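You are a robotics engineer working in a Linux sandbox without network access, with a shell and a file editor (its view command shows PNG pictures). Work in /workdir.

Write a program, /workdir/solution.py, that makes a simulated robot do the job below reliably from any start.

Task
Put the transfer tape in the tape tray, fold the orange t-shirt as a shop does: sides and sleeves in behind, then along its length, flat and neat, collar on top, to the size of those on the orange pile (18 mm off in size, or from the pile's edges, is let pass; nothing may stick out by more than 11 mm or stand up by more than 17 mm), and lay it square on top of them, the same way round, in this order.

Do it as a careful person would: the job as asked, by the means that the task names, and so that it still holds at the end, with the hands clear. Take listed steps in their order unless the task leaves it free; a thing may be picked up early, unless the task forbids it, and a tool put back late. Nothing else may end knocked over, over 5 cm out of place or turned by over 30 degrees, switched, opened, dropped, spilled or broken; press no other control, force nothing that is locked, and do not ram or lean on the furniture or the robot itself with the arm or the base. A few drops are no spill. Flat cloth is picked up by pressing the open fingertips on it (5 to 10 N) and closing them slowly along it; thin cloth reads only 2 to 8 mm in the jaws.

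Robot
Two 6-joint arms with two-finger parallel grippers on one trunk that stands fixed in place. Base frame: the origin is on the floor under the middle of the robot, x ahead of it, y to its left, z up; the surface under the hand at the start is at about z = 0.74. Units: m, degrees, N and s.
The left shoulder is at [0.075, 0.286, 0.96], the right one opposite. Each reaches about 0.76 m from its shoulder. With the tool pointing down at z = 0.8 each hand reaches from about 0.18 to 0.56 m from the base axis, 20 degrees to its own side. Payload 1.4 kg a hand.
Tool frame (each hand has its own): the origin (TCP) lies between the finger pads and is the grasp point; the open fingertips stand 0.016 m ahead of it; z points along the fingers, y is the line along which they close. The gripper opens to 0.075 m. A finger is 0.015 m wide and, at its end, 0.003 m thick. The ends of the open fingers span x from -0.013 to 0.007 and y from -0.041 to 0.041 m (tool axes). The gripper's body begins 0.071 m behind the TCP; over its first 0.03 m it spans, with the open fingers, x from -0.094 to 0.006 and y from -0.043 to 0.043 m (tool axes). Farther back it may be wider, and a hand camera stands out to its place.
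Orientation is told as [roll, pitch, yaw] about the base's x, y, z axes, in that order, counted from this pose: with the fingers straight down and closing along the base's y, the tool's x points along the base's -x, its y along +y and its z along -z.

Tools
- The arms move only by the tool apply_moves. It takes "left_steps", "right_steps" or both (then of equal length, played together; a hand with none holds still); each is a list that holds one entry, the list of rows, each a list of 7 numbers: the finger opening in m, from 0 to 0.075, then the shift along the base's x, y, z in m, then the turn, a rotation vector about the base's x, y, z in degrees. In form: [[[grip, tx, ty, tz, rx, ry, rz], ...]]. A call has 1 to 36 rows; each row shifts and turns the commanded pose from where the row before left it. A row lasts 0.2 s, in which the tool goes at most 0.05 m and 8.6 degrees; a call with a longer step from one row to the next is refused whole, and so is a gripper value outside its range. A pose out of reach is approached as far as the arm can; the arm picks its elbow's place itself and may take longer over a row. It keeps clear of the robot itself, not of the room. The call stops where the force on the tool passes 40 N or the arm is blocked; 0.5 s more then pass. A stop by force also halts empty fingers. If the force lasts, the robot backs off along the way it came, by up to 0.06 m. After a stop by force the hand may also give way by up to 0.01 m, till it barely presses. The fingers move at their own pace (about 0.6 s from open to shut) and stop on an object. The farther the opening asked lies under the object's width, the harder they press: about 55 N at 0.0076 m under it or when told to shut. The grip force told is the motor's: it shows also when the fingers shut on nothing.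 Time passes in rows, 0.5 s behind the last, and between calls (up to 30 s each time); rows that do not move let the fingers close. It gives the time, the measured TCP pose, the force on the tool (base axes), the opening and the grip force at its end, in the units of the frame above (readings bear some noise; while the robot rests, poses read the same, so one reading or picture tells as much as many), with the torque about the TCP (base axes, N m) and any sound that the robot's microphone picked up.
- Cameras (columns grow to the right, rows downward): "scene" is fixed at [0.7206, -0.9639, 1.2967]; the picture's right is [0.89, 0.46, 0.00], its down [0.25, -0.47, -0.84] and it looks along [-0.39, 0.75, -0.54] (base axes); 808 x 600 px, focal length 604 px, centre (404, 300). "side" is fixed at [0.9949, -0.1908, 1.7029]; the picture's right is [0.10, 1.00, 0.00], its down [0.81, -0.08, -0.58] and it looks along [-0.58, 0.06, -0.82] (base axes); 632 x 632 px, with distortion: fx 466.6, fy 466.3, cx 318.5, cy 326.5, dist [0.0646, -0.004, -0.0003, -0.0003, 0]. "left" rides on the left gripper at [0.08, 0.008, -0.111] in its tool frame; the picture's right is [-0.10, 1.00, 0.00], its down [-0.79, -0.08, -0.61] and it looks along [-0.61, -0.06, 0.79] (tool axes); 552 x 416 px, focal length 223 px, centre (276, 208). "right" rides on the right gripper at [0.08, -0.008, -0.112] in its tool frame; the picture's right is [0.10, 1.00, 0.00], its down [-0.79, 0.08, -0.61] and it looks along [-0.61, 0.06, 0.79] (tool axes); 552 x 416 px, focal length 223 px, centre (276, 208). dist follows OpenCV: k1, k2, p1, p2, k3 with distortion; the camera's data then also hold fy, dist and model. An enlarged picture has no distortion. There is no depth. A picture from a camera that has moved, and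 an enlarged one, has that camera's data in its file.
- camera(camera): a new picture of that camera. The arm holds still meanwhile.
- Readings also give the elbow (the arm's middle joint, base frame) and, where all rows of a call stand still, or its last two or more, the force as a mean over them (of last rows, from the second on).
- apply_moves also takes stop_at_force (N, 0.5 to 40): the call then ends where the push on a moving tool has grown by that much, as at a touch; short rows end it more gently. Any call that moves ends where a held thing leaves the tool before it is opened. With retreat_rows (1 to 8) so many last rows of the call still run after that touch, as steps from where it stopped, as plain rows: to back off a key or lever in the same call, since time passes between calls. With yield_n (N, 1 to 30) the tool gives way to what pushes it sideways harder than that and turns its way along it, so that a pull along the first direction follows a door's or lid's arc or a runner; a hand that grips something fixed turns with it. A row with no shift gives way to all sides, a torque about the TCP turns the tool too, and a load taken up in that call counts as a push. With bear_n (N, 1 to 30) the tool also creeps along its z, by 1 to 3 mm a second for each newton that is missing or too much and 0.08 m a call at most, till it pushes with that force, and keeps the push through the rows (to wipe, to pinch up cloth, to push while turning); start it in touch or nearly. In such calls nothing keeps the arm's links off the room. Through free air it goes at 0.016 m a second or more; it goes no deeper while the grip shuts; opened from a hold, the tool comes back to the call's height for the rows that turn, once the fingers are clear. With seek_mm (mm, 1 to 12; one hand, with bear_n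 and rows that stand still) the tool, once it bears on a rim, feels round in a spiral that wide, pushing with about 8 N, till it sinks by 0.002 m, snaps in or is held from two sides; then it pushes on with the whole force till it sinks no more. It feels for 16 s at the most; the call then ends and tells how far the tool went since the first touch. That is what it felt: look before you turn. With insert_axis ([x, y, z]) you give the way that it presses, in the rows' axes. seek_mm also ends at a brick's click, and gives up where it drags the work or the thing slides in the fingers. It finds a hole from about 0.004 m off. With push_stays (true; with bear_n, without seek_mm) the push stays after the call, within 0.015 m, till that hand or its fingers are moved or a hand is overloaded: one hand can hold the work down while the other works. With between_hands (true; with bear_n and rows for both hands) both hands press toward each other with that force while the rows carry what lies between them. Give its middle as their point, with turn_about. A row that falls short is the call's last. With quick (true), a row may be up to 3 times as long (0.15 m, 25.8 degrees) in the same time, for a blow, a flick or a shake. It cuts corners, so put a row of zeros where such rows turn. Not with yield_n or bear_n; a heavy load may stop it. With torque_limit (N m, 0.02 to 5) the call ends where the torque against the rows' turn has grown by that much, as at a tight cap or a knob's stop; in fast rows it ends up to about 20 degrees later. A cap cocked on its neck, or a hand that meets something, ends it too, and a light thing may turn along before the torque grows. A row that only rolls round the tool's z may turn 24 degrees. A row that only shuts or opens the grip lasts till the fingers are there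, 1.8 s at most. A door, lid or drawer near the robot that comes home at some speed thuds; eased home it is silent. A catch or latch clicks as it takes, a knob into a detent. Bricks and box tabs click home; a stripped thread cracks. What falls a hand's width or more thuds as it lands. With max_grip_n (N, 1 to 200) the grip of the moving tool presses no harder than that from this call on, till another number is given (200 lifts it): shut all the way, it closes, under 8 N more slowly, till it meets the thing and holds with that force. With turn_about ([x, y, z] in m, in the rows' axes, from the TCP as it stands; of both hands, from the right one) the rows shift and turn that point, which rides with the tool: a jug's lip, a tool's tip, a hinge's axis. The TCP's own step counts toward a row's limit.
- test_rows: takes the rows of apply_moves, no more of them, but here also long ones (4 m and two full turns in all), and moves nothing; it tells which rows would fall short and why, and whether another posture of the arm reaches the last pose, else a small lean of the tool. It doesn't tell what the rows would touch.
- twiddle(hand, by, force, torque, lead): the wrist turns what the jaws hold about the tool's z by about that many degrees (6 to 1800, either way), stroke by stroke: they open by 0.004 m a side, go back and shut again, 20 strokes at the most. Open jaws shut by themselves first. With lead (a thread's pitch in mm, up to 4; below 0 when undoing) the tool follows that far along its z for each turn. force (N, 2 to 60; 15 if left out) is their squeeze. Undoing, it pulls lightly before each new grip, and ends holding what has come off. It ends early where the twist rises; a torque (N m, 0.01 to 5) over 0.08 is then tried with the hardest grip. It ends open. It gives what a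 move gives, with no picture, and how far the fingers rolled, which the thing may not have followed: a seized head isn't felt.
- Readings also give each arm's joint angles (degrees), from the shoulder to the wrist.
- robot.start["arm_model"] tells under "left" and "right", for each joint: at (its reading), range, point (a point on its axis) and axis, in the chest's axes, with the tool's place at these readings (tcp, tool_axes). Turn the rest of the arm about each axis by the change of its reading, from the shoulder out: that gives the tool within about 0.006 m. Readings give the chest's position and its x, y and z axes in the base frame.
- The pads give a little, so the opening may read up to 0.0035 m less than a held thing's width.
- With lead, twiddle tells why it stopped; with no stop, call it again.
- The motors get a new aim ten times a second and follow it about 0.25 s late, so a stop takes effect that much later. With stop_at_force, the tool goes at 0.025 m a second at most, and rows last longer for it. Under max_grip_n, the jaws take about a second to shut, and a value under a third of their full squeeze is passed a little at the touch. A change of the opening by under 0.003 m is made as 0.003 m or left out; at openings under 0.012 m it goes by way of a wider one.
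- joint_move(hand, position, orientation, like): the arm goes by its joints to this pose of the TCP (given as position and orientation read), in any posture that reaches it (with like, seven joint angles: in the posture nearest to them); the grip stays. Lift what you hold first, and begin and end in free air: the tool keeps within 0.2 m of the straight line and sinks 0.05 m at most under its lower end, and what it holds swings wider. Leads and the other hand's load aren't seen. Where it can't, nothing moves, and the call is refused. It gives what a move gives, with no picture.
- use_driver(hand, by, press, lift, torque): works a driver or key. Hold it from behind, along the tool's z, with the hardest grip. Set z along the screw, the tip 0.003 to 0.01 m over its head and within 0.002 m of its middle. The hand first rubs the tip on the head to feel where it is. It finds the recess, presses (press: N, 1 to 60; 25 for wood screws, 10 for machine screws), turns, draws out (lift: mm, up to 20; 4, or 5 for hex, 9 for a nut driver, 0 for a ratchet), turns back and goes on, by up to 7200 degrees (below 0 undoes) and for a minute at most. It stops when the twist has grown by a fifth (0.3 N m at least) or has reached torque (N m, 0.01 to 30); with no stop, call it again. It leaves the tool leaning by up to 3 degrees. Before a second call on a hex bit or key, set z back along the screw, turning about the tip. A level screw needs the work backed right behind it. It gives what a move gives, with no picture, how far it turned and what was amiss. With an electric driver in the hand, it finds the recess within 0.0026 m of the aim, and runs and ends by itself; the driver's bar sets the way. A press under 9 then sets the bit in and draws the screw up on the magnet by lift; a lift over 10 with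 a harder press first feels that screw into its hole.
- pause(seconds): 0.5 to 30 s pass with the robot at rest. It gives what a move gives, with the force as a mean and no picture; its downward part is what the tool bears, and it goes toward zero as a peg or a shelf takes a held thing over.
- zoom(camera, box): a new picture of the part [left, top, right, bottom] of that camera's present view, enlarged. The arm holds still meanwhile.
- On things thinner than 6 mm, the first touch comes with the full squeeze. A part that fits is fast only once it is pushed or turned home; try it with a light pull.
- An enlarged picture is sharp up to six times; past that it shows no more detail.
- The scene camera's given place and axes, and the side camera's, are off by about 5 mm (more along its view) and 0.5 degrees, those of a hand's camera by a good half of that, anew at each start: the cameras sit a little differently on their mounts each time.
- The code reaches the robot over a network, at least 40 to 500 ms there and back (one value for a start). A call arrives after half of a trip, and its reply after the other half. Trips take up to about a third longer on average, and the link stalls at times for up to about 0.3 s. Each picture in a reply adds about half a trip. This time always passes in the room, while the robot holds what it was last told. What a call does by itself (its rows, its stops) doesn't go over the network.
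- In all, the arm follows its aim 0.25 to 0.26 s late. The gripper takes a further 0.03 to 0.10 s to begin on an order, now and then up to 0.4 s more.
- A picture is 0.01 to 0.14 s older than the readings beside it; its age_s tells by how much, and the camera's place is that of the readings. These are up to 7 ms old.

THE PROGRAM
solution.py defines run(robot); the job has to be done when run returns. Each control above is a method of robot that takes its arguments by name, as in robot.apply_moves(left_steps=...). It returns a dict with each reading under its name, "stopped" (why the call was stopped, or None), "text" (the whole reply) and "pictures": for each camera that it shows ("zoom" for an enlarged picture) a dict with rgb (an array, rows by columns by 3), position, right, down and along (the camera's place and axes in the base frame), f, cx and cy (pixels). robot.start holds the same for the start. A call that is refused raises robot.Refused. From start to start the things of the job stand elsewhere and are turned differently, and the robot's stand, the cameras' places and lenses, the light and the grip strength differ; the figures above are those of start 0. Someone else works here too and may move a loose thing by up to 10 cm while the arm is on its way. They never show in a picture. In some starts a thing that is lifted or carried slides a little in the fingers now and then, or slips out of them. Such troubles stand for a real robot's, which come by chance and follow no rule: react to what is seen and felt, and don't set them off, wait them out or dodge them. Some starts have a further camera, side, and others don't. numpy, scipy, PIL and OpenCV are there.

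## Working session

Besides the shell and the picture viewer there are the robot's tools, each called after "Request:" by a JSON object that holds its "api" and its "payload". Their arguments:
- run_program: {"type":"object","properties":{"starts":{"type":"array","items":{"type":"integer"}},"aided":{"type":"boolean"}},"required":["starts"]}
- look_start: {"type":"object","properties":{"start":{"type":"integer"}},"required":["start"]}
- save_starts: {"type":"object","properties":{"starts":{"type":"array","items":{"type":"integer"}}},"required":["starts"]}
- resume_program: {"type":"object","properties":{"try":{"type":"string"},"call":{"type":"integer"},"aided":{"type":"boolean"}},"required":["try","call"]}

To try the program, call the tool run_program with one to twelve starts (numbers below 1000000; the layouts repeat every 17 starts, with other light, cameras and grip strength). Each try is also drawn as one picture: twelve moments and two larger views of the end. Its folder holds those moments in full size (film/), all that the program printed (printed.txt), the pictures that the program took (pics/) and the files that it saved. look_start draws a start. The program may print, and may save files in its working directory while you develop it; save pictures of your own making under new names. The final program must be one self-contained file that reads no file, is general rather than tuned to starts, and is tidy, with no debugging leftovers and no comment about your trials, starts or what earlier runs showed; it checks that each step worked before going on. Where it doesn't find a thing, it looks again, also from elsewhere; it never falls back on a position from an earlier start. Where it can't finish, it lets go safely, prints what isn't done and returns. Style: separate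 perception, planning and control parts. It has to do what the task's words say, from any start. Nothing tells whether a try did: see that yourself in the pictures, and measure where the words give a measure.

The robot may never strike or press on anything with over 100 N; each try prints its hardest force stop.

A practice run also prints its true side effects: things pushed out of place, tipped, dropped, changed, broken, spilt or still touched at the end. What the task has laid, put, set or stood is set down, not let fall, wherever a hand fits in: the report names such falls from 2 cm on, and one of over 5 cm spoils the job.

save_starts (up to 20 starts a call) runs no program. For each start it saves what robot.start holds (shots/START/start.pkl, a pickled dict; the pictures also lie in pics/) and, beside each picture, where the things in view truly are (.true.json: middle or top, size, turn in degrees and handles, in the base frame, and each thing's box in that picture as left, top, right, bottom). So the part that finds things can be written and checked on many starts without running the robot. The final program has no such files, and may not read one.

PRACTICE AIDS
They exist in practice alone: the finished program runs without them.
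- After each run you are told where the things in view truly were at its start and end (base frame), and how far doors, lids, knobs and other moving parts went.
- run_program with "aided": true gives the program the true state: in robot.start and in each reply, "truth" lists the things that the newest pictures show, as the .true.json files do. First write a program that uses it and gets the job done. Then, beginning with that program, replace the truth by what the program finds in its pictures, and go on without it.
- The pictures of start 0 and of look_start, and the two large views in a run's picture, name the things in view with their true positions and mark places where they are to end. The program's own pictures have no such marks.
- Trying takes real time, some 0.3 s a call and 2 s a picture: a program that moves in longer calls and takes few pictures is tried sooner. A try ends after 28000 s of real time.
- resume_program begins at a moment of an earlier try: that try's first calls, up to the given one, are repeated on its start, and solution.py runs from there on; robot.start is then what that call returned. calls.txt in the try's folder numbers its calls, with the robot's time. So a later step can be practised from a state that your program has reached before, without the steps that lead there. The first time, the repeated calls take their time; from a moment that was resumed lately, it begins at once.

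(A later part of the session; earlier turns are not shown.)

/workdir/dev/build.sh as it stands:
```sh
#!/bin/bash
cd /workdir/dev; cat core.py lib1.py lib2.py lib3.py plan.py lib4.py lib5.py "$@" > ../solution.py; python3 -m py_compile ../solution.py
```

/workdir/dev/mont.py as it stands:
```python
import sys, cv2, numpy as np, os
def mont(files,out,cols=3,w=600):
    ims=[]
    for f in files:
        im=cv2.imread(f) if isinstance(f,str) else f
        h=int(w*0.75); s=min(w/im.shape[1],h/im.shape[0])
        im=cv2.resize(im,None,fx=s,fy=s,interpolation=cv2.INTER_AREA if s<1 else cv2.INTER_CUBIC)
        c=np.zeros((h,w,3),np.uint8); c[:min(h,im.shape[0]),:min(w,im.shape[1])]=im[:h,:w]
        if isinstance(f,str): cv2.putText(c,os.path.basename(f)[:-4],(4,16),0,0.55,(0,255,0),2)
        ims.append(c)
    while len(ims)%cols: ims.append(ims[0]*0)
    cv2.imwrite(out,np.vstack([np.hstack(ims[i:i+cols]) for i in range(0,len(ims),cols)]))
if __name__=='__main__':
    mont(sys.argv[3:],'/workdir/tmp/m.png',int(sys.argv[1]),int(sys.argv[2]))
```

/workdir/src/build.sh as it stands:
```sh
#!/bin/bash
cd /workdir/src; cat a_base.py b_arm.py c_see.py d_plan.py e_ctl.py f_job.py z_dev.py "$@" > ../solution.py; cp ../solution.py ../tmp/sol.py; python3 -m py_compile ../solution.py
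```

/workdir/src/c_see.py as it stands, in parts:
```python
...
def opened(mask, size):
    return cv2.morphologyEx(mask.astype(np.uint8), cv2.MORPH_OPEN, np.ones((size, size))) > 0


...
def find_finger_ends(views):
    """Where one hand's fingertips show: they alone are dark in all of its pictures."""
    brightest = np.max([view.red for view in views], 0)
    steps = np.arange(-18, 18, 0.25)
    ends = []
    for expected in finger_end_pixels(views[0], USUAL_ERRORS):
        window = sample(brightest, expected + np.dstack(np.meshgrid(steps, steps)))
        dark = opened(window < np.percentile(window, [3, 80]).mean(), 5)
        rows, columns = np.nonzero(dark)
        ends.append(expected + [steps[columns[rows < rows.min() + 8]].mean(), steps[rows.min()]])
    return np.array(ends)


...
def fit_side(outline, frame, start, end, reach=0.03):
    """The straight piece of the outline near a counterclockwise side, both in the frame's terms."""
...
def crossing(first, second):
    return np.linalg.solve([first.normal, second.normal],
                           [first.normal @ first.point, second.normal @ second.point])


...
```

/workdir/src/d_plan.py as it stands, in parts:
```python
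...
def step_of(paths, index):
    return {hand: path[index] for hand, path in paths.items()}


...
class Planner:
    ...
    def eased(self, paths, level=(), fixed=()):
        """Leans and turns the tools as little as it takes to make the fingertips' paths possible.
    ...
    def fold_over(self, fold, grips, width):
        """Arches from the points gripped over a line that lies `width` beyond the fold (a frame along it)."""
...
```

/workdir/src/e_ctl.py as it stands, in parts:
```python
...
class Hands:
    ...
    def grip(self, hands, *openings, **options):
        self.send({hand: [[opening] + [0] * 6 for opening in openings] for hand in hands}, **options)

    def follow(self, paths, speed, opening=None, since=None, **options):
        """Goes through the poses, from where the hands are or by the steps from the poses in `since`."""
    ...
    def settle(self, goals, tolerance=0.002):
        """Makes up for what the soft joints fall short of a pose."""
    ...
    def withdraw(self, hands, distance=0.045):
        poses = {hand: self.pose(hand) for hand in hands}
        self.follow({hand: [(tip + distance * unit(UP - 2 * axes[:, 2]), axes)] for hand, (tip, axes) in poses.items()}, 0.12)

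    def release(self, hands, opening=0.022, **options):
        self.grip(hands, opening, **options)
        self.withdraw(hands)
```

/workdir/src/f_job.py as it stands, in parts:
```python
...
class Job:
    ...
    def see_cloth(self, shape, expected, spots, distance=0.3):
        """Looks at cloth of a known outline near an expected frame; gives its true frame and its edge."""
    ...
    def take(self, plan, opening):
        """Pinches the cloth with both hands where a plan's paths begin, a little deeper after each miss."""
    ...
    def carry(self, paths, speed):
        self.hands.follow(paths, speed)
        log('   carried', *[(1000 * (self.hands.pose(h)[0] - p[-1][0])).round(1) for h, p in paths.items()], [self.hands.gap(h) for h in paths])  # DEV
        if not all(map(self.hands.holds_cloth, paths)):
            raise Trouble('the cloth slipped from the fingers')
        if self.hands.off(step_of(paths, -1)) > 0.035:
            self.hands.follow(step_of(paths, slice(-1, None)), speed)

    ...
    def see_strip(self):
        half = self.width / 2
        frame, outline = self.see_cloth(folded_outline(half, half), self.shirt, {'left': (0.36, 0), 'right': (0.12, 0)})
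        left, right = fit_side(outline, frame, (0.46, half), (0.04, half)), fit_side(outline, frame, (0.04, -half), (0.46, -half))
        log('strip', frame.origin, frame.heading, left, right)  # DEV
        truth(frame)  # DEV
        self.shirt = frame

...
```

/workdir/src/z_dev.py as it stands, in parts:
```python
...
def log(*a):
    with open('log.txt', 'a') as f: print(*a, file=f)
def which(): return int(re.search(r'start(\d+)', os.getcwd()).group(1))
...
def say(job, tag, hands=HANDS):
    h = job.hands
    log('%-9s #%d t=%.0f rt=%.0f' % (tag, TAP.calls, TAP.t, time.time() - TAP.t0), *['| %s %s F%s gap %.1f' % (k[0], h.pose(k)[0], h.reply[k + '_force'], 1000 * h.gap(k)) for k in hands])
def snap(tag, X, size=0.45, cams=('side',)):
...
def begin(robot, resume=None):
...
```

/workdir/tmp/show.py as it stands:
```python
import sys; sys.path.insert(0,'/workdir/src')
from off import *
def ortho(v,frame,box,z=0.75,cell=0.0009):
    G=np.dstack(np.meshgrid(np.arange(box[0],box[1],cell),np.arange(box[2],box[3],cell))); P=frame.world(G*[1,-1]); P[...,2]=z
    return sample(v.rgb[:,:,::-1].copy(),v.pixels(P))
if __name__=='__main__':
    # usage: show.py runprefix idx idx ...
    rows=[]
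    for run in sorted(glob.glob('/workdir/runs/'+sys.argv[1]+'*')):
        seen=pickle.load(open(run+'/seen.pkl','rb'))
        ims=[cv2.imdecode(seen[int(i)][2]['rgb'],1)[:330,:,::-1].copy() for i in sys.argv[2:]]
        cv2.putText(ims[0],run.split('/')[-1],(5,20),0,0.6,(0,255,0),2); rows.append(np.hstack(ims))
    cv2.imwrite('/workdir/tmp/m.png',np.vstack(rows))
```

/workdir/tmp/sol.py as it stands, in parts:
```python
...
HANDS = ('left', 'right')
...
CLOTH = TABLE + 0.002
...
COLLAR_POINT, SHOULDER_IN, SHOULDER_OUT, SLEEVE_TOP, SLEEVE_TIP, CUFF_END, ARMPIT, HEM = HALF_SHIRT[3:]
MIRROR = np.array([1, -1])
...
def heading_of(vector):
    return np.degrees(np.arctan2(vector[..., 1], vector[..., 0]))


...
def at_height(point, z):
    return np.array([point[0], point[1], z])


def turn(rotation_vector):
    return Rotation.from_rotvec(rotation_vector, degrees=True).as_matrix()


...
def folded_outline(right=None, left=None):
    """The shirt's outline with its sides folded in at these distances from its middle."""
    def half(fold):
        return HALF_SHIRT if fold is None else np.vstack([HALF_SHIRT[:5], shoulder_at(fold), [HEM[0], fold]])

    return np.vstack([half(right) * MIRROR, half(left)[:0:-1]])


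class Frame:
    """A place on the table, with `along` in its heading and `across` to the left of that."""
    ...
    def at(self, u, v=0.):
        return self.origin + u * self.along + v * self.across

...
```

View /workdir/tmp/m.png

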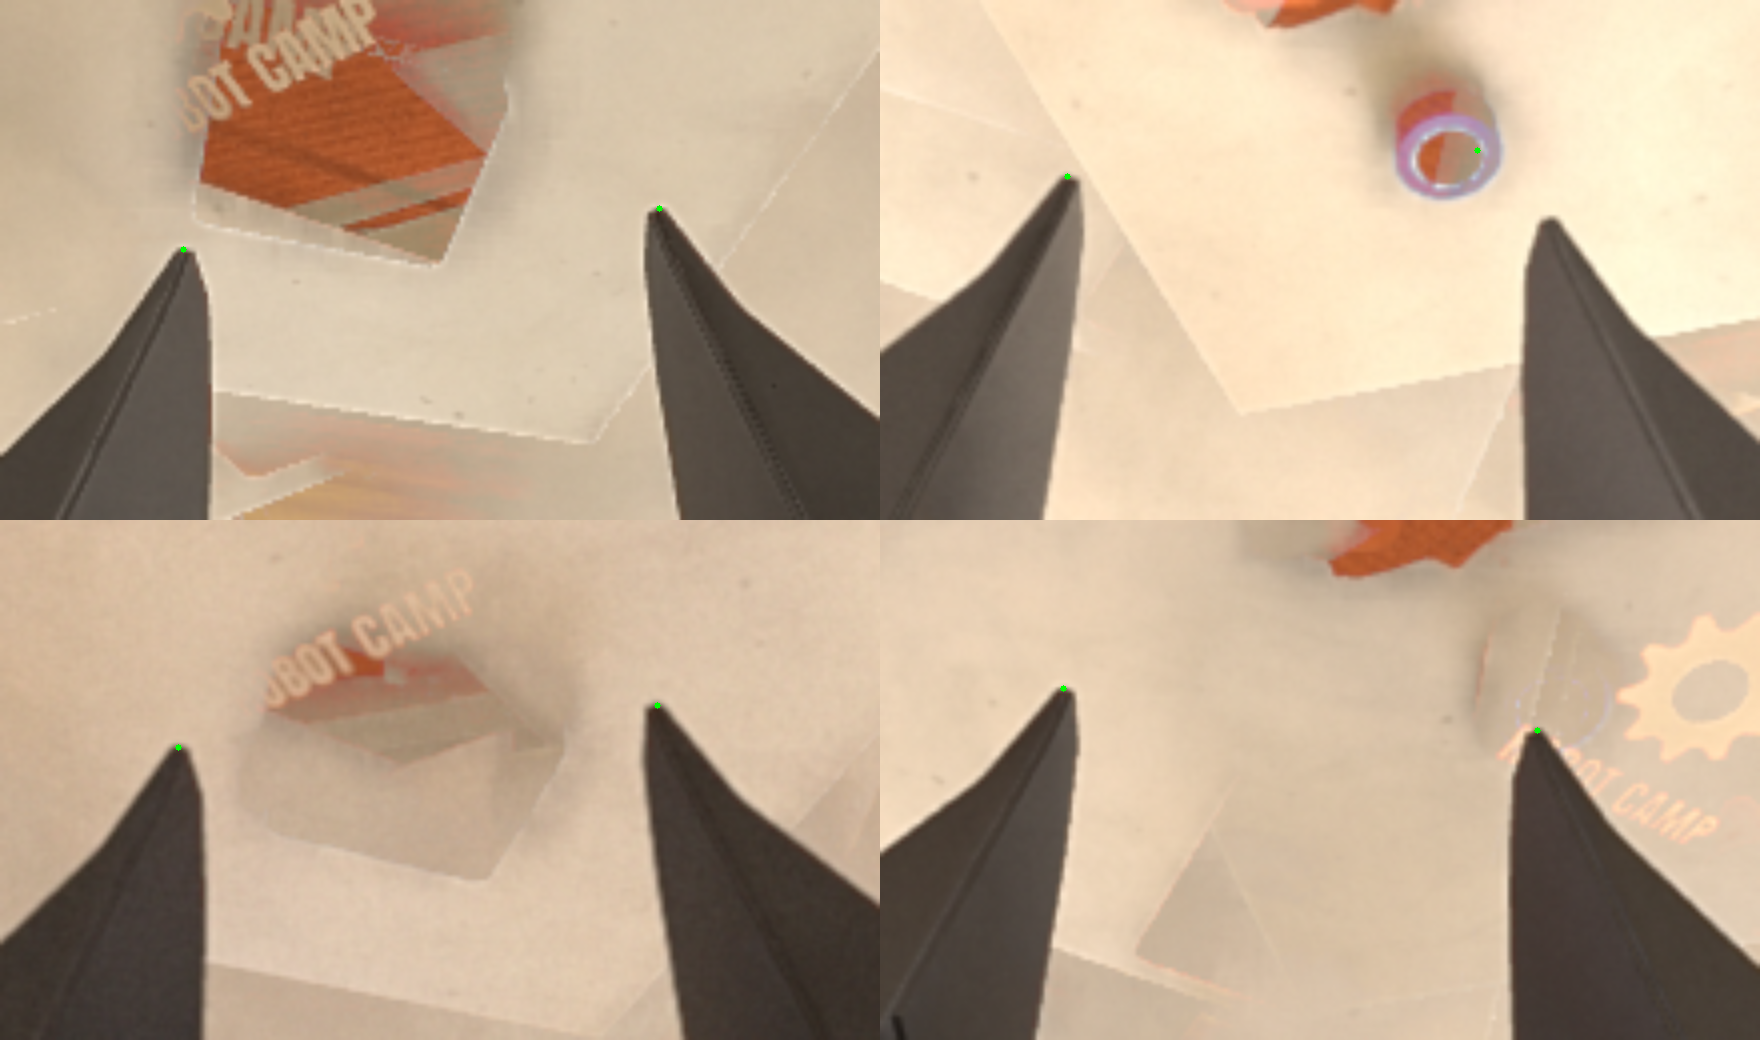

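```bash
cd /workdir/src; python3 - <<'EOF'
s=open('c_see.py').read()
s=s.replace('''        dark = opened(window < np.percentile(window, [3, 80]).mean(), 5)
        rows, columns = np.nonzero(dark)
''','''        labels = cv2.connectedComponents(opened(window < np.percentile(window, [3, 80]).mean(), 5).astype(np.uint8))[1]
        rows, columns = np.nonzero(labels == labels[-1, window[-1].argmin()])
''')
open('c_see.py','w').write(s)
EOF
cat > x3.py <<'EOF'
RUN='/workdir/runs/024_start%d/state_fold_first_side.pkl'
VAR={201:dict(f=0.2,d=0.022,op=0.03,h=0.012),204:dict(f=0.5,d=0.016,op=0.03,h=0.012),210:dict(f=0.25,d=0.024,op=0.035,h=0.006),212:dict(f=0.35,d=0.016,op=0.03,h=None),216:dict(f=0.3,d=0.022,op=0.03,h=0.016,lean=40)}
def fold2(self,f,d,op,h,lean=0):
    half = self.width / 2
    frame, outline = self.see_cloth(folded_outline(left=half), self.shirt, {'left': (0.36, -0.04), 'right': (0.12, -0.08)})
    near = fit_side(outline, frame, (0.45, half), (0.05, half))
    fold = Frame(frame.at(*near.point), frame.heading + heading_of(near.normal) - 90)
    side, hem, cuff, top = (fit_side(outline, frame, start * MIRROR, end * MIRROR) for start, end in (
        (ARMPIT + [0.14, 0], HEM), (HEM, HEM * [1, 0]), (SLEEVE_TIP, CUFF_END), (SHOULDER_OUT, SLEEVE_TOP)))
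    hem_corner, sleeve_tip = crossing(side, hem), crossing(cuff, top)
    along=cuff.normal[::-1]*[-1,1]
    def plan(deeper):
        P=self.planner.fold_over(fold, {'left': frame.at(*hem_corner + [-0.018 - deeper, 0.017 + deeper]),
                                             'right': frame.at(*sleeve_tip + f*0.12*along-(d+deeper)*cuff.normal)}, self.width+0.006)
        if lean: P=self.planner.eased({k:[(t,turn(-fold.along*lean*i/6)@a) for i,(t,a) in enumerate(p)] for k,p in P.items()},level=[0],fixed=[0])
        return P
    paths = self.take(plan, op); X=paths['right'][-1][0]
    self.carry(step_of(paths, slice(1, 4)), 0.12); snap('mid',X+[0.1,0,0.04],0.25)
    self.carry(step_of(paths, slice(4, None)), 0.12)
    if h:
        ends={k:(at_height(p[-1][0],CLOTH+(h if k=='right' else h-0.004)),p[-1][1]) for k,p in paths.items()}
        self.hands.settle(ends); snap('laid',X+[0.03,0,0],0.2)
        self.hands.grip(HANDS,0.02); snap('open',X+[0.03,0,0],0.2)
        self.hands.follow(self.planner.eased({k:[(t+s*fold.across,a) for s in (0.025,0.05)] for k,(t,a) in ends.items()}),0.06); say(self,'wiped'); snap('wiped',X+[0.03,0,0],0.2)
        self.hands.withdraw(HANDS)
    else: self.hands.release(HANDS)
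    self.shirt = Frame(fold.at(-near.point[0], -half), fold.heading)
def main(robot):
    job = begin(robot,RUN%which()); log(VAR[which()])
    fold2(job,**VAR[which()]); job.see_strip()
EOF
./build.sh x3.py; grep -h "CHECKPOINT fold_first" ../runs/024_*/log.txt
```

```text
== CHECKPOINT fold_first_side call 127 t=175 rt=376
== CHECKPOINT fold_first_side call 138 t=195 rt=380
== CHECKPOINT fold_first_side call 138 t=242 rt=471
== CHECKPOINT fold_first_side call 127 t=181 rt=309
== CHECKPOINT fold_first_side call 132 t=225 rt=411
== CHECKPOINT fold_first_side call 125 t=193 rt=346
```

Request:
{"api": "resume_program", "payload": {"try": "024_start201", "call": 127, "aided": true}}

```text
start 201: the program ran to its end; ended at 221 s after 35 calls; force stops 0; side effects: none; picture: runs/025_start201/film.png
truly, at the start (base frame, m): transfer tape middle [0.665, -0.256, 0.75], turned 87.0 degrees; tape tray top [0.5, 0.5, 0.744], turned -90.0 degrees; orange t-shirt middle [0.412, 0.091, 0.742], its own corners (two of the hem, then the upper outer ends) [[0.681, -0.076, 0.742], [0.661, 0.288, 0.743], [0.27, 0.358, 0.743], [0.301, -0.19, 0.743]], the middle of its top edge [0.188, 0.079, 0.742], 100% lying open; folded orange t-shirt middle [0.313, -0.324, 0.771], turned -67.0 degrees; folded orange t-shirt middle [0.315, -0.329, 0.75], turned -70.0 degrees; tape tray middle [0.5, 0.5, 0.754], turned -90.0 degrees
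truly, at the end (base frame, m): transfer tape middle [0.493, 0.496, 0.754], turned -177.0 degrees; tape tray top [0.5, 0.5, 0.744], turned -90.0 degrees; orange t-shirt middle [0.318, 0.119, 0.747], its own corners (two of the hem, then the upper outer ends) [[0.273, 0.379, 0.748], [0.339, 0.371, 0.752], [0.284, -0.009, 0.758], [0.374, -0.005, 0.745]], the middle of its top edge [0.327, -0.1, 0.742], 53% lying open; tape tray middle [0.5, 0.5, 0.754], turned -90.0 degrees; folded orange t-shirt middle [0.313, -0.324, 0.771], turned -67.0 degrees; folded orange t-shirt middle [0.315, -0.329, 0.75], turned -70.0 degrees
truly, parts that move: blue mailer tuck flap turns from 90 (shut) to 0 (open) degrees: -0 at the start, -0 to -0 on the way, -0 at the end
```

Request:
{"api": "resume_program", "payload": {"try": "024_start216", "call": 125, "aided": true}}

```text
start 216: the program ran to its end; ended at 270 s after 43 calls; force stops 0; side effects: none; picture: runs/026_start216/film.png
truly, at the start (base frame, m): transfer tape middle [0.655, -0.387, 0.75], turned 60.0 degrees; tape tray top [0.55, 0.35, 0.744], turned -90.0 degrees; orange t-shirt middle [0.466, -0.048, 0.742], its own corners (two of the hem, then the upper outer ends) [[0.723, -0.234, 0.742], [0.728, 0.13, 0.743], [0.344, 0.228, 0.743], [0.335, -0.32, 0.743]], the middle of its top edge [0.242, -0.044, 0.742], 100% lying open; folded orange t-shirt middle [0.41, -0.479, 0.771], turned -91.0 degrees; folded orange t-shirt middle [0.408, -0.489, 0.75], turned -93.0 degrees
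truly, at the end (base frame, m): transfer tape middle [0.542, 0.348, 0.754], turned 152.0 degrees; tape tray top [0.55, 0.35, 0.744], turned -90.0 degrees; orange t-shirt middle [0.325, -0.028, 0.747], its own corners (two of the hem, then the upper outer ends) [[0.278, 0.232, 0.755], [0.382, 0.215, 0.759], [0.311, -0.166, 0.762], [0.375, -0.152, 0.745]], the middle of its top edge [0.341, -0.247, 0.742], 52% lying open; tape tray middle [0.55, 0.35, 0.754], turned -90.0 degrees; folded orange t-shirt middle [0.41, -0.479, 0.771], turned -91.0 degrees; folded orange t-shirt middle [0.408, -0.489, 0.75], turned -93.0 degrees
truly, parts that move: blue mailer tuck flap turns from 90 (shut) to 0 (open) degrees: -0 at the start, -0 to -0 on the way, -0 at the end
```

```bash
cd /workdir/runs; ls -d 02[5-9]*; cat 025*/log.txt 026*/log.txt | cut -c1-250
```

```text
025_start201
026_start216
{'f': 0.2, 'd': 0.022, 'op': 0.03, 'h': 0.012}
   seen [ 0.2995 -0.1055  0.742 ] 90.0 0.93040293
   plan (np.float64(0.0652069288467616), array([ 0.,  0.,  0., 32.,  6.,  6.]))
   over [0.2 0.4 9.5] [0.2 0.6 8.7]
   bear [1.3 0.2 0.6] [4.5 2.6 5.4]
   shut [2.3 0.8 0.4] [7.  6.6 4.7] [0.003, 0.0022]
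   lift [-2.2 -0.2  5.5] [1.4 3.3 6.8] [0.003, 0.0022]
   carried [ 0.3 -0.8  2. ] [-0.2 -2.5 -1.7] [0.0029, 0.0022]
   carried [3.2 0.1 3.9] [-0.1  1.6  6. ] [0.0029, 0.0022]
wiped     #151 t=209 rt=131 | l [0.3165 0.3564 0.7487] F[0.6, -0.4, 0.1] gap 20.0 | r [0.2384 0.0024 0.7515] F[-0.1, 0.3, 0.2] gap 20.2
   seen [ 0.3163 -0.1015  0.742 ] 90.07808669289801 0.9291127
strip [ 0.3189 -0.1028  0.742 ] 90.83258286481501 Line(point=array([0.25 , 0.102]), normal=array([0.0136, 0.9999])) Line(point=array([ 0.25  , -0.1021]), normal=array([ 0.0079, -1.    ]))
   TRUTH  {'corners': [[9, -98, 6], [477, -97, 2], [475, 98, 8], [13, 85, 15]], 'own_corners': [[482, 39, 8], [473, -27, 12], [94, 34, 18], [97, -57, 5]], 'neck': [[3, -8, 2]]} 0.769
{'f': 0.3, 'd': 0.022, 'op': 0.03, 'h': 0.016, 'lean': 40}
   seen [ 0.3086 -0.2575  0.742 ] 90.0 0.89708453
   plan (np.float64(0.05907654919984351), array([ 0.,  0.,  0.,  0., 10.,  1.]))
   over [ 2.7 -1.5 11.5] [-0.9 -0.5  7.6]
   bear [ 3.4 -0.9 -1.9] [-0.3 -0.4  2.3]
   shut [ 4.5 -0.  -2.1] [1.5 0.6 2.2] [0.0031, 0.0013]
   lift [-0.9  2.7  3.4] [-3.  -0.9  4.4] [0.0031, 0.0009]
   plan (np.float64(0.046982819731811176), array([0., 0., 0., 0., 8., 1.]))
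   over [-0.1  0.9 10. ] [-0.4  1.3  9.7]
   bear [ 0.5  0.1 -2.3] [0.2 1.  2.2]
   shut [ 1.5  1.3 -2. ] [2.3 0.5 1.8] [0.0031, 0.0031]
   lift [-3.8  2.8  2.4] [ 0.5 -1.7  9.2] [0.0031, 0.0031]
   carried [ 0.8 -1.1  3. ] [-0.5  0.8 -3.2] [0.0031, 0.0031]
   carried [ 1.6 -0.5  2.6] [-0.1  2.6  2.9] [0.0031, 0.0031]
wiped     #158 t=258 rt=286 | l [0.3155 0.1968 0.7524] F[0.4, 0.1, -1.2] gap 20.0 | r [ 0.2551 -0.1489  0.7569] F[-0.1, -0.1, 0.0] gap 20.0
   seen [ 0.3256 -0.2494  0.742 ] 91.3729365113901 0.88348454
strip [ 0.3274 -0.2479  0.742 ] 90.56641178510579 Line(point=array([0.25  , 0.1031]), normal=array([0.0059, 1.    ])) Line(point=array([ 0.25  , -0.0985]), normal=array([ 0.0224, -0.9997]))
   TRUTH  {'corners': [[1, -97, 5], [474, -91, 11], [478, 101, 11], [15, 88, 11]], 'own_corners': [[480, 45, 15], [462, -59, 19], [82, 16, 22], [95, -49, 5]], 'neck': [[1, -14, 2]]} 0.767
```

```bash
cd /workdir/runs; python3 ../tmp/show.py 025 -4 -3 -2 -1; cp ../tmp/m.png ../tmp/m0.png; python3 ../tmp/show.py 026 -4 -3 -2 -1; cp ../tmp/m.png ../tmp/m1.png; python3 ../dev/mont.py 4 552 025*/z0*.jpg 026*/z0*.jpg; python3 -c "
import cv2,numpy as np
a=[cv2.imread('/workdir/tmp/%s.png'%k) for k in ('m','m0','m1')]; w=min(x.shape[1] for x in a); cv2.imwrite('/workdir/tmp/m.png',np.vstack([x[:,:w] for x in a]))"
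```

```text
(no output)
```

View /workdir/tmp/m.png

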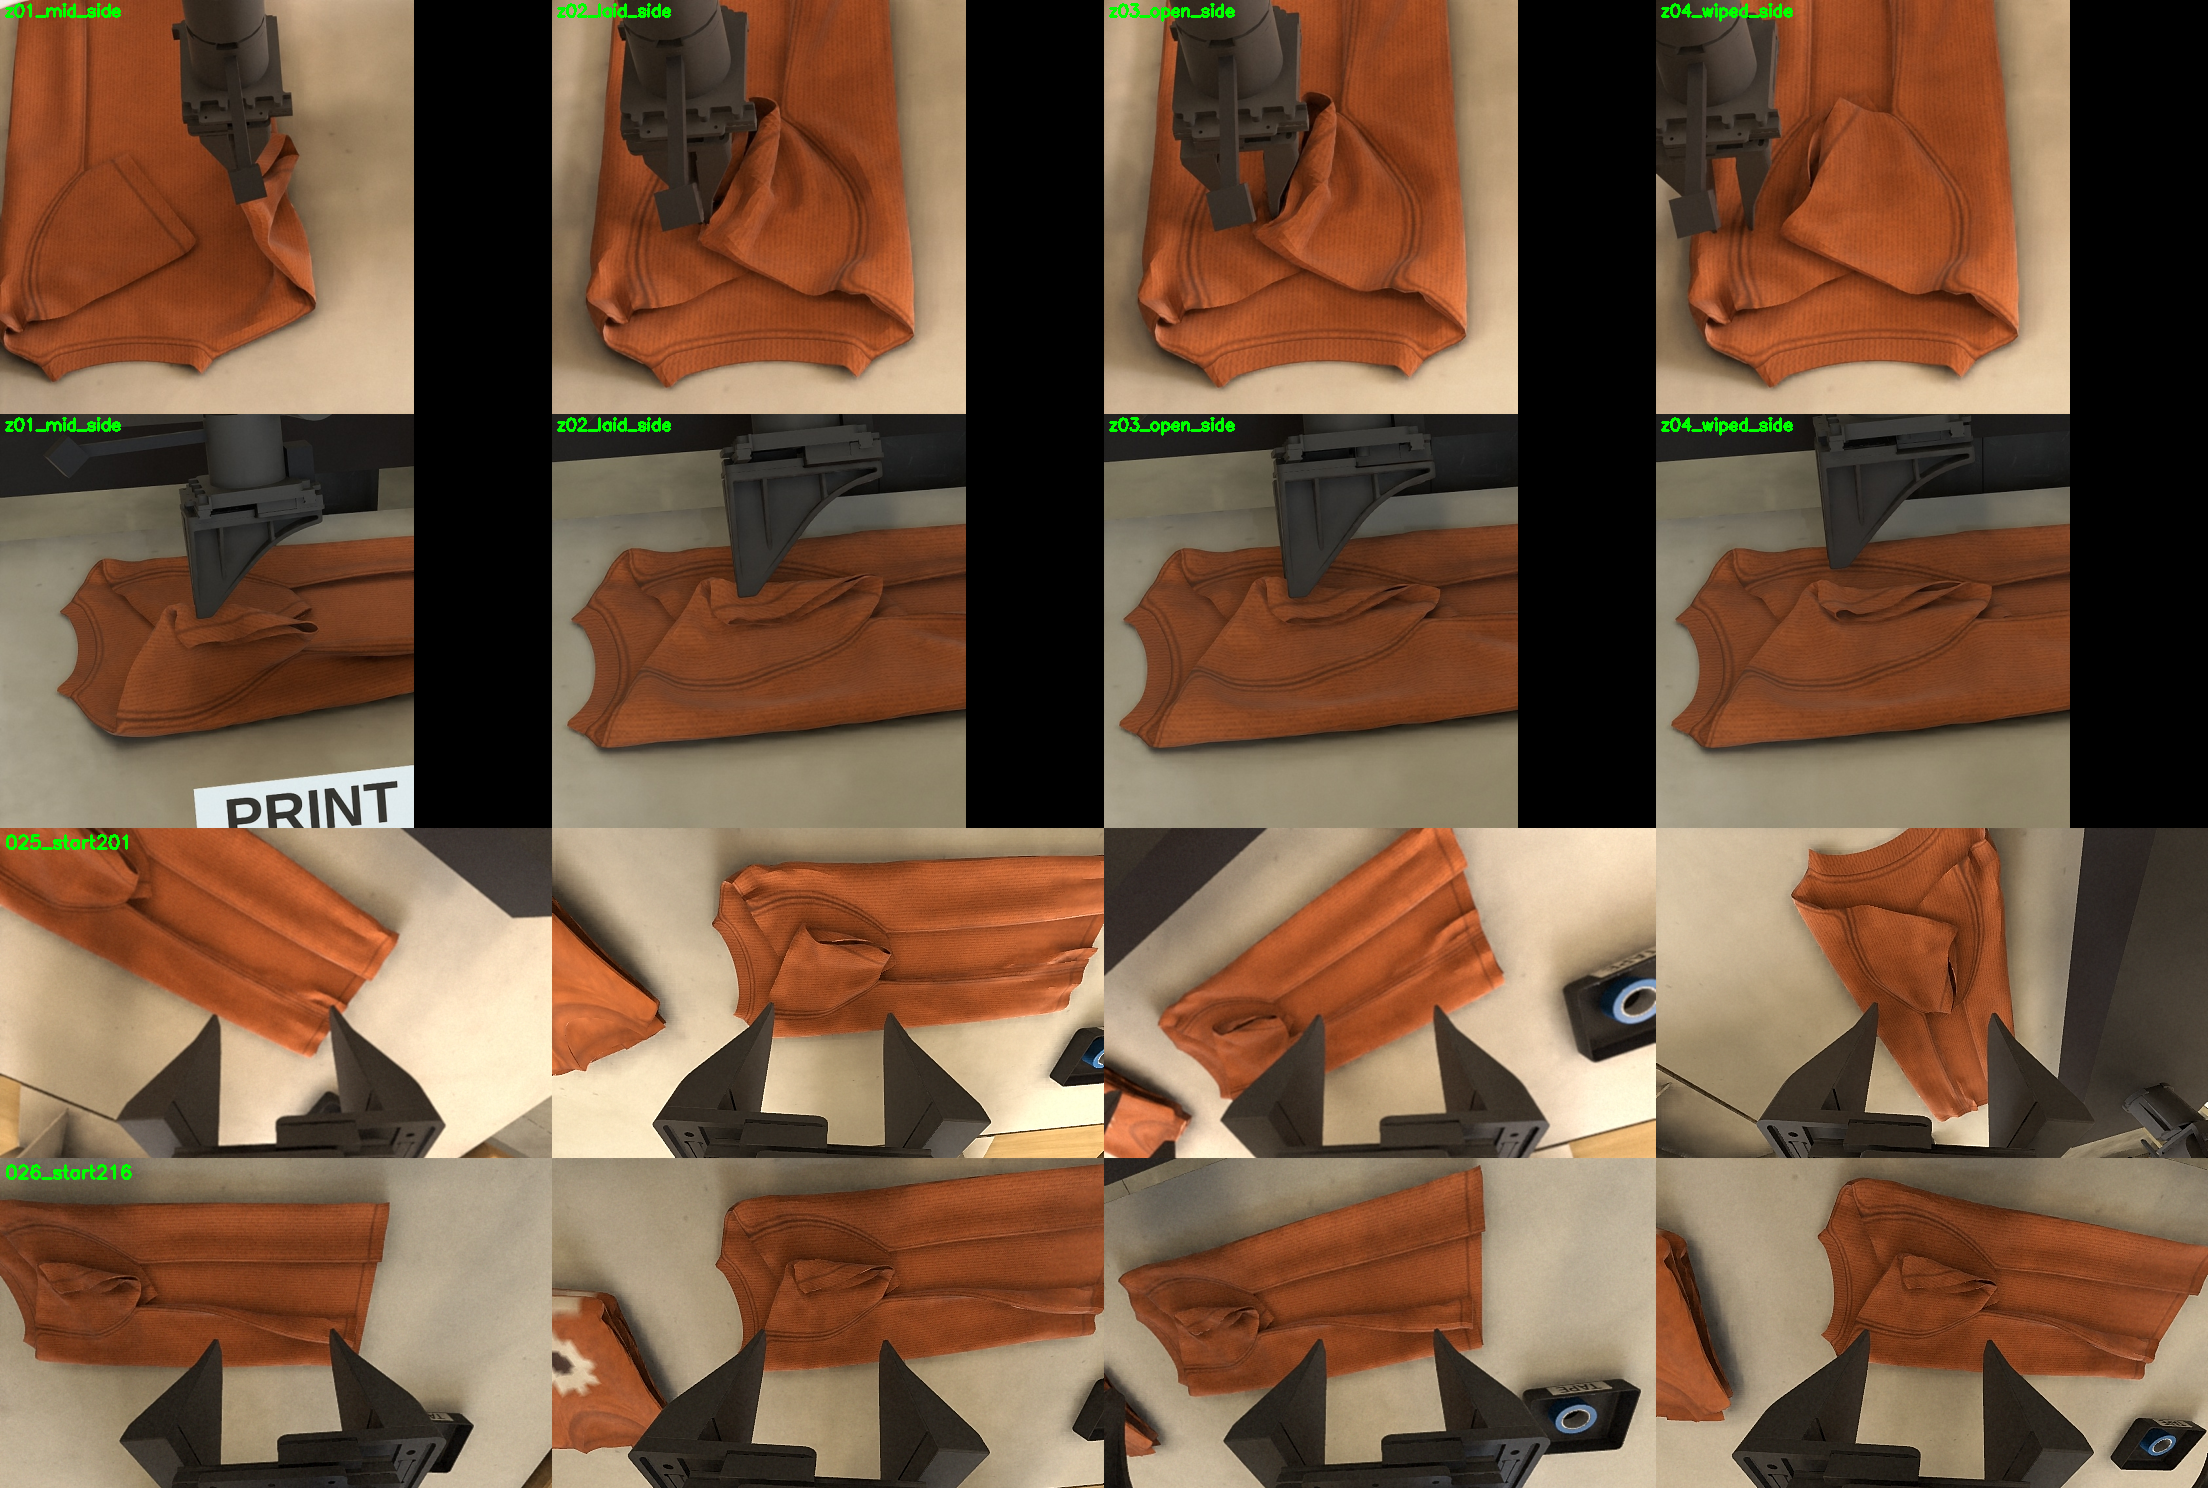

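```bash
cd /workdir; cat dev/e11.py; grep -n "def bez" -A12 dev/lib*.py | head -30; ls runs | sed -n 1,60p | tr '\n' ' '; cat runs/019_start24/log.txt | cut -c1-260 | tail -22
```

```text
HALF = 0.07; LEAN = 30; ROLL = 0; FORCE = 11
def run(robot):
    m = Motion(robot)
    r = robot.camera(camera='scene'); t = shirt_truth(r)
    n, u, v = strip_frame(t); yaw = np.degrees(np.arctan2(-u[1], -u[0])); mid = n + 0.232 * u
    local(t, mid, yaw)
    S = {'left': 1, 'right': -1}
    def hold(h, centre, yaw, tilt=0, roll=0):
        Q = turn(UP, yaw)
        return tcp(np.asarray(centre) + S[h] * HALF * Q[:, 1], Q @ turn([0, 1, 0], -tilt) @ tool(-90 * S[h], LEAN + roll))
    m.go({h: [hold(h, mid + 0.06 * UP, yaw)] for h in S}, speed=0.2, grip={h: 0.04 for h in S})
    pinch(m, {h: mid - S[h] * HALF * v for h in S}, {h: hold(h, mid, yaw)[1] for h in S}, 0.04, FORCE, step=0.014, insert_axis=[0, 0, -1])
    local(snap(robot, 'pinched', mid), mid, yaw)
    d = dir3(yaw); end = mid - 0.17 * d
    def W(way): return {h: [hold(h, mid + a * d + z * UP, yaw, tilt) for a, z, tilt in way] for h in S}
    m.go(W([(0.01, 0.04, 0), (0.06, 0.12, 10), (0.11, 0.17, 20)]), speed=0.1)
    local(snap(robot, 'up', mid + 0.1 * d + 0.08 * UP), mid, yaw)
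    m.go(W([(0.03, 0.175, 20), (-0.03, 0.16, 20)]), speed=0.1)
    local(snap(robot, 'over', mid + 0.0 * d + 0.08 * UP), mid, yaw)
    m.go(W([(-0.1, 0.11, 15)]), speed=0.1)
    local(snap(robot, 'laying', mid + 0.0 * d + 0.05 * UP), mid, yaw)
    m.go(W([(-0.15, 0.05, 10), (-0.17, 0.013, 10)]), speed=0.1)
    m.say('laid')
    m.send({h: [[0.025, 0, 0, 0, 0, 0, 0]] for h in S})
    m.go({h: [tcp(m.tip(h) - 0.05 * m.pose(h)[1][:, 2], m.pose(h)[1])] for h in S}, speed=0.1)
    park(m)
    local(snap(robot, 'packet', end + 0.12 * d, 0.35), mid, yaw)
dev/lib3.py:15:def bez(ps, n=20):
dev/lib3.py-16-    from math import comb
dev/lib3.py-17-    s = np.linspace(0, 1, n)[:, None]; k = len(ps) - 1; ps = [np.asarray(p, float) for p in ps]
dev/lib3.py-18-    P = sum(comb(k, i) * s**i * (1 - s)**(k - i) * p for i, p in enumerate(ps))
dev/lib3.py-19-    D = sum(comb(k - 1, i) * s**i * (1 - s)**(k - 1 - i) * (ps[i + 1] - ps[i]) for i in range(k))
dev/lib3.py-20-    return P, np.degrees(np.unwrap(np.arctan2(D[:, 1], D[:, 0])))
dev/lib3.py-21-
dev/lib3.py-22-def dirv(deg): return np.array([np.cos(np.radians(deg)), np.sin(np.radians(deg))])
dev/lib3.py-23-def wrap(a): return (a + 180) % 360 - 180
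dev/lib3.py-24-
dev/lib3.py-25-def local(t, o, heading):
dev/lib3.py-26-    Q = turn(UP, heading)
dev/lib3.py-27-    log('     local', {k: ((np.array(t[k]) - np.r_[o[:2], 0.74]) @ Q * 1000).round().astype(int).tolist() for k in ('corners', 'own_corners', 'neck')}, t['top_z'])
002_start0 003_start1 003_start11 003_start16 003_start3 004_start0 004_start16 004_start3 004_start7 006_start16 006_start24 006_start33 006_start41 006_start50 006_start7 007_start41 008_start41 009_start41 010_start41 011_start41 012_start41 013_start41 014_start41 015_start41 016_start41 017_start0 017_start12 017_start14 017_start16 017_start3 017_start7 018_start0 018_start12 018_start14 018_start24 018_start3 018_start41 018_start58 018_start7 019_start24 020_start41 021_start0 021_start12 021_start14 021_start16 021_start3 021_start7 022_start102 022_start104 022_start106 022_start107 022_start108 022_start110 022_start111 022_start112 022_start113 022_start114 022_start115 022_start116 023_start112   PIC strip {'corners': [[0.454, -0.29, 0.746], [0.461, 0.183, 0.744], [0.267, 0.183, 0.756], [0.275, -0.291, 0.745]], 'own_corners': [[0.345, 0.186, 0.75], [0.388, 0.181, 0.756], [0.387, -0.219, 0.769], [0.437, -0.203, 0.748]], 'neck': [0.361, -0.294, 0.742],
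  plan slide fault 0.05 lean [0.0, 0.0, 0.0, 20.0, 19.0, 2.0]
bear       t=67.6 rt=25 | l tip [0.3635, 0.1086, 0.7426] o [0.2, -2.2, 0.0] F [-0.8, 0.1, 2.5] gap 0.0701 gf 0.1 | r tip [0.3635, -0.2509, 0.7479] o [-0.1, -0.1, -0.1] F [0.9, -1.1, 4.4] gap 0.0702 gf 0.0
turned     t=72.1 rt=53 | l tip [0.6373, 0.1935, 0.7435] o [0.3, -28.7, -47.7] F [-4.5, 1.3, 3.1] gap 0.0701 gf 0.1 | r tip [0.3629, -0.0347, 0.7499] o [0.5, 0.1, -50.3] F [-2.1, -2.1, 5.0] gap 0.0701 gf 0.0
  PIC spun2 {'corners': [[0.741, 0.189, 0.745], [0.593, 0.296, 0.744], [0.28, 0.003, 0.752], [0.397, -0.134, 0.745]], 'own_corners': [[0.666, 0.266, 0.745], [0.697, 0.232, 0.755], [0.398, -0.039, 0.756], [0.45, -0.065, 0.748]], 'neck': [0.334, -0.067, 0.742], 
  plan collar fault 0.04 lean [15.0, 8.0, 0.0, 25.0, 31.0, 1.0]
over       t=82.8 rt=76 | l tip [0.2993, 0.0063, 0.7488] o [-0.1, -16.5, -61.9] F [-1.5, 1.4, 0.9] gap 0.0302 gf 0.0 | r tip [0.4026, -0.1125, 0.7511] o [0.1, 7.1, -31.2] F [0.2, 0.3, 0.5] gap 0.0303 gf 0.1
bear       t=84.7 rt=89 | l tip [0.302, 0.0045, 0.746] o [0.0, -17.0, -61.7] F [-1.5, 2.2, 5.6] gap 0.0302 gf 0.1 | r tip [0.4033, -0.1123, 0.7459] o [0.2, 7.1, -31.2] F [0.0, -0.5, 6.3] gap 0.0302 gf 0.1
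closed     t=90.8 rt=135 | l tip [0.3065, 0.0015, 0.746] o [0.7, -17.6, -62.0] F [-0.9, 0.5, 6.2] gap 0.0032 gf 51.7 | r tip [0.4058, -0.1089, 0.7454] o [1.1, 7.4, -31.2] F [0.7, -1.0, 5.8] gap 0.0035 gf 13.7
lifted     t=92.5 rt=150 | l tip [0.2975, 0.0107, 0.75] o [-0.4, -14.3, -62.0] F [0.1, -0.2, -0.3] gap 0.0031 gf 51.9 | r tip [0.3958, -0.1145, 0.7493] o [1.9, 8.1, -31.4] F [1.5, 0.8, -0.5] gap 0.0035 gf 12.9
top        t=95.1 rt=165 | l tip [0.289, -0.0063, 0.9692] o [-1.1, -12.3, -62.0] F [-1.7, 1.6, -1.2] gap 0.0031 gf 52.4 | r tip [0.3845, -0.1297, 0.9661] o [10.4, 8.5, -30.5] F [-1.4, 0.7, -1.1] gap 0.0034 gf 13.0
  PIC ctop {'corners': [[0.639, 0.066, 0.742], [0.523, 0.214, 0.749], [0.267, -0.039, 0.959], [0.371, -0.143, 0.958]], 'own_corners': [[0.575, 0.154, 0.748], [0.598, 0.117, 0.756], [0.415, -0.04, 0.85], [0.395, -0.106, 0.903]], 'neck': [0.313, -0.081, 0.962], 
  PIC cmid {'corners': [[0.639, 0.066, 0.742], [0.52, 0.215, 0.747], [0.325, 0.057, 0.773], [0.444, -0.089, 0.75]], 'own_corners': [[0.573, 0.156, 0.753], [0.598, 0.117, 0.756], [0.538, -0.019, 0.76], [0.475, -0.017, 0.807]], 'neck': [0.411, 0.01, 0.889], 'top
laid       t=100.9 rt=202 | l tip [0.4521, 0.1435, 0.772] o [-21.6, -12.2, -60.4] F [-2.2, -0.3, 1.0] gap 0.0030 gf 52.7 | r tip [0.5499, 0.0249, 0.7723] o [19.4, -7.2, -33.3] F [-3.6, -1.9, 1.1] gap 0.0034 gf 13.3
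  PIC claid {'corners': [[0.639, 0.066, 0.742], [0.521, 0.215, 0.747], [0.338, 0.07, 0.761], [0.454, -0.081, 0.751]], 'own_corners': [[0.574, 0.156, 0.752], [0.598, 0.118, 0.756], [0.546, -0.007, 0.75], [0.509, 0.019, 0.764]], 'neck': [0.479, 0.068, 0.772], 't
  PIC packet {'corners': [[0.638, 0.066, 0.742], [0.52, 0.215, 0.747], [0.337, 0.069, 0.761], [0.454, -0.081, 0.749]], 'own_corners': [[0.573, 0.156, 0.752], [0.598, 0.117, 0.756], [0.546, -0.007, 0.75], [0.508, 0.019, 0.767]], 'neck': [0.501, 0.076, 0.772], '
     local {'corners': [[328, -109, 2], [344, 80, 7], [111, 99, 21], [94, -90, 9]], 'own_corners': [[343, 1, 12], [334, -44, 16], [211, -99, 10], [201, -54, 27]], 'neck': [235, -8, 32]} 0.812
```

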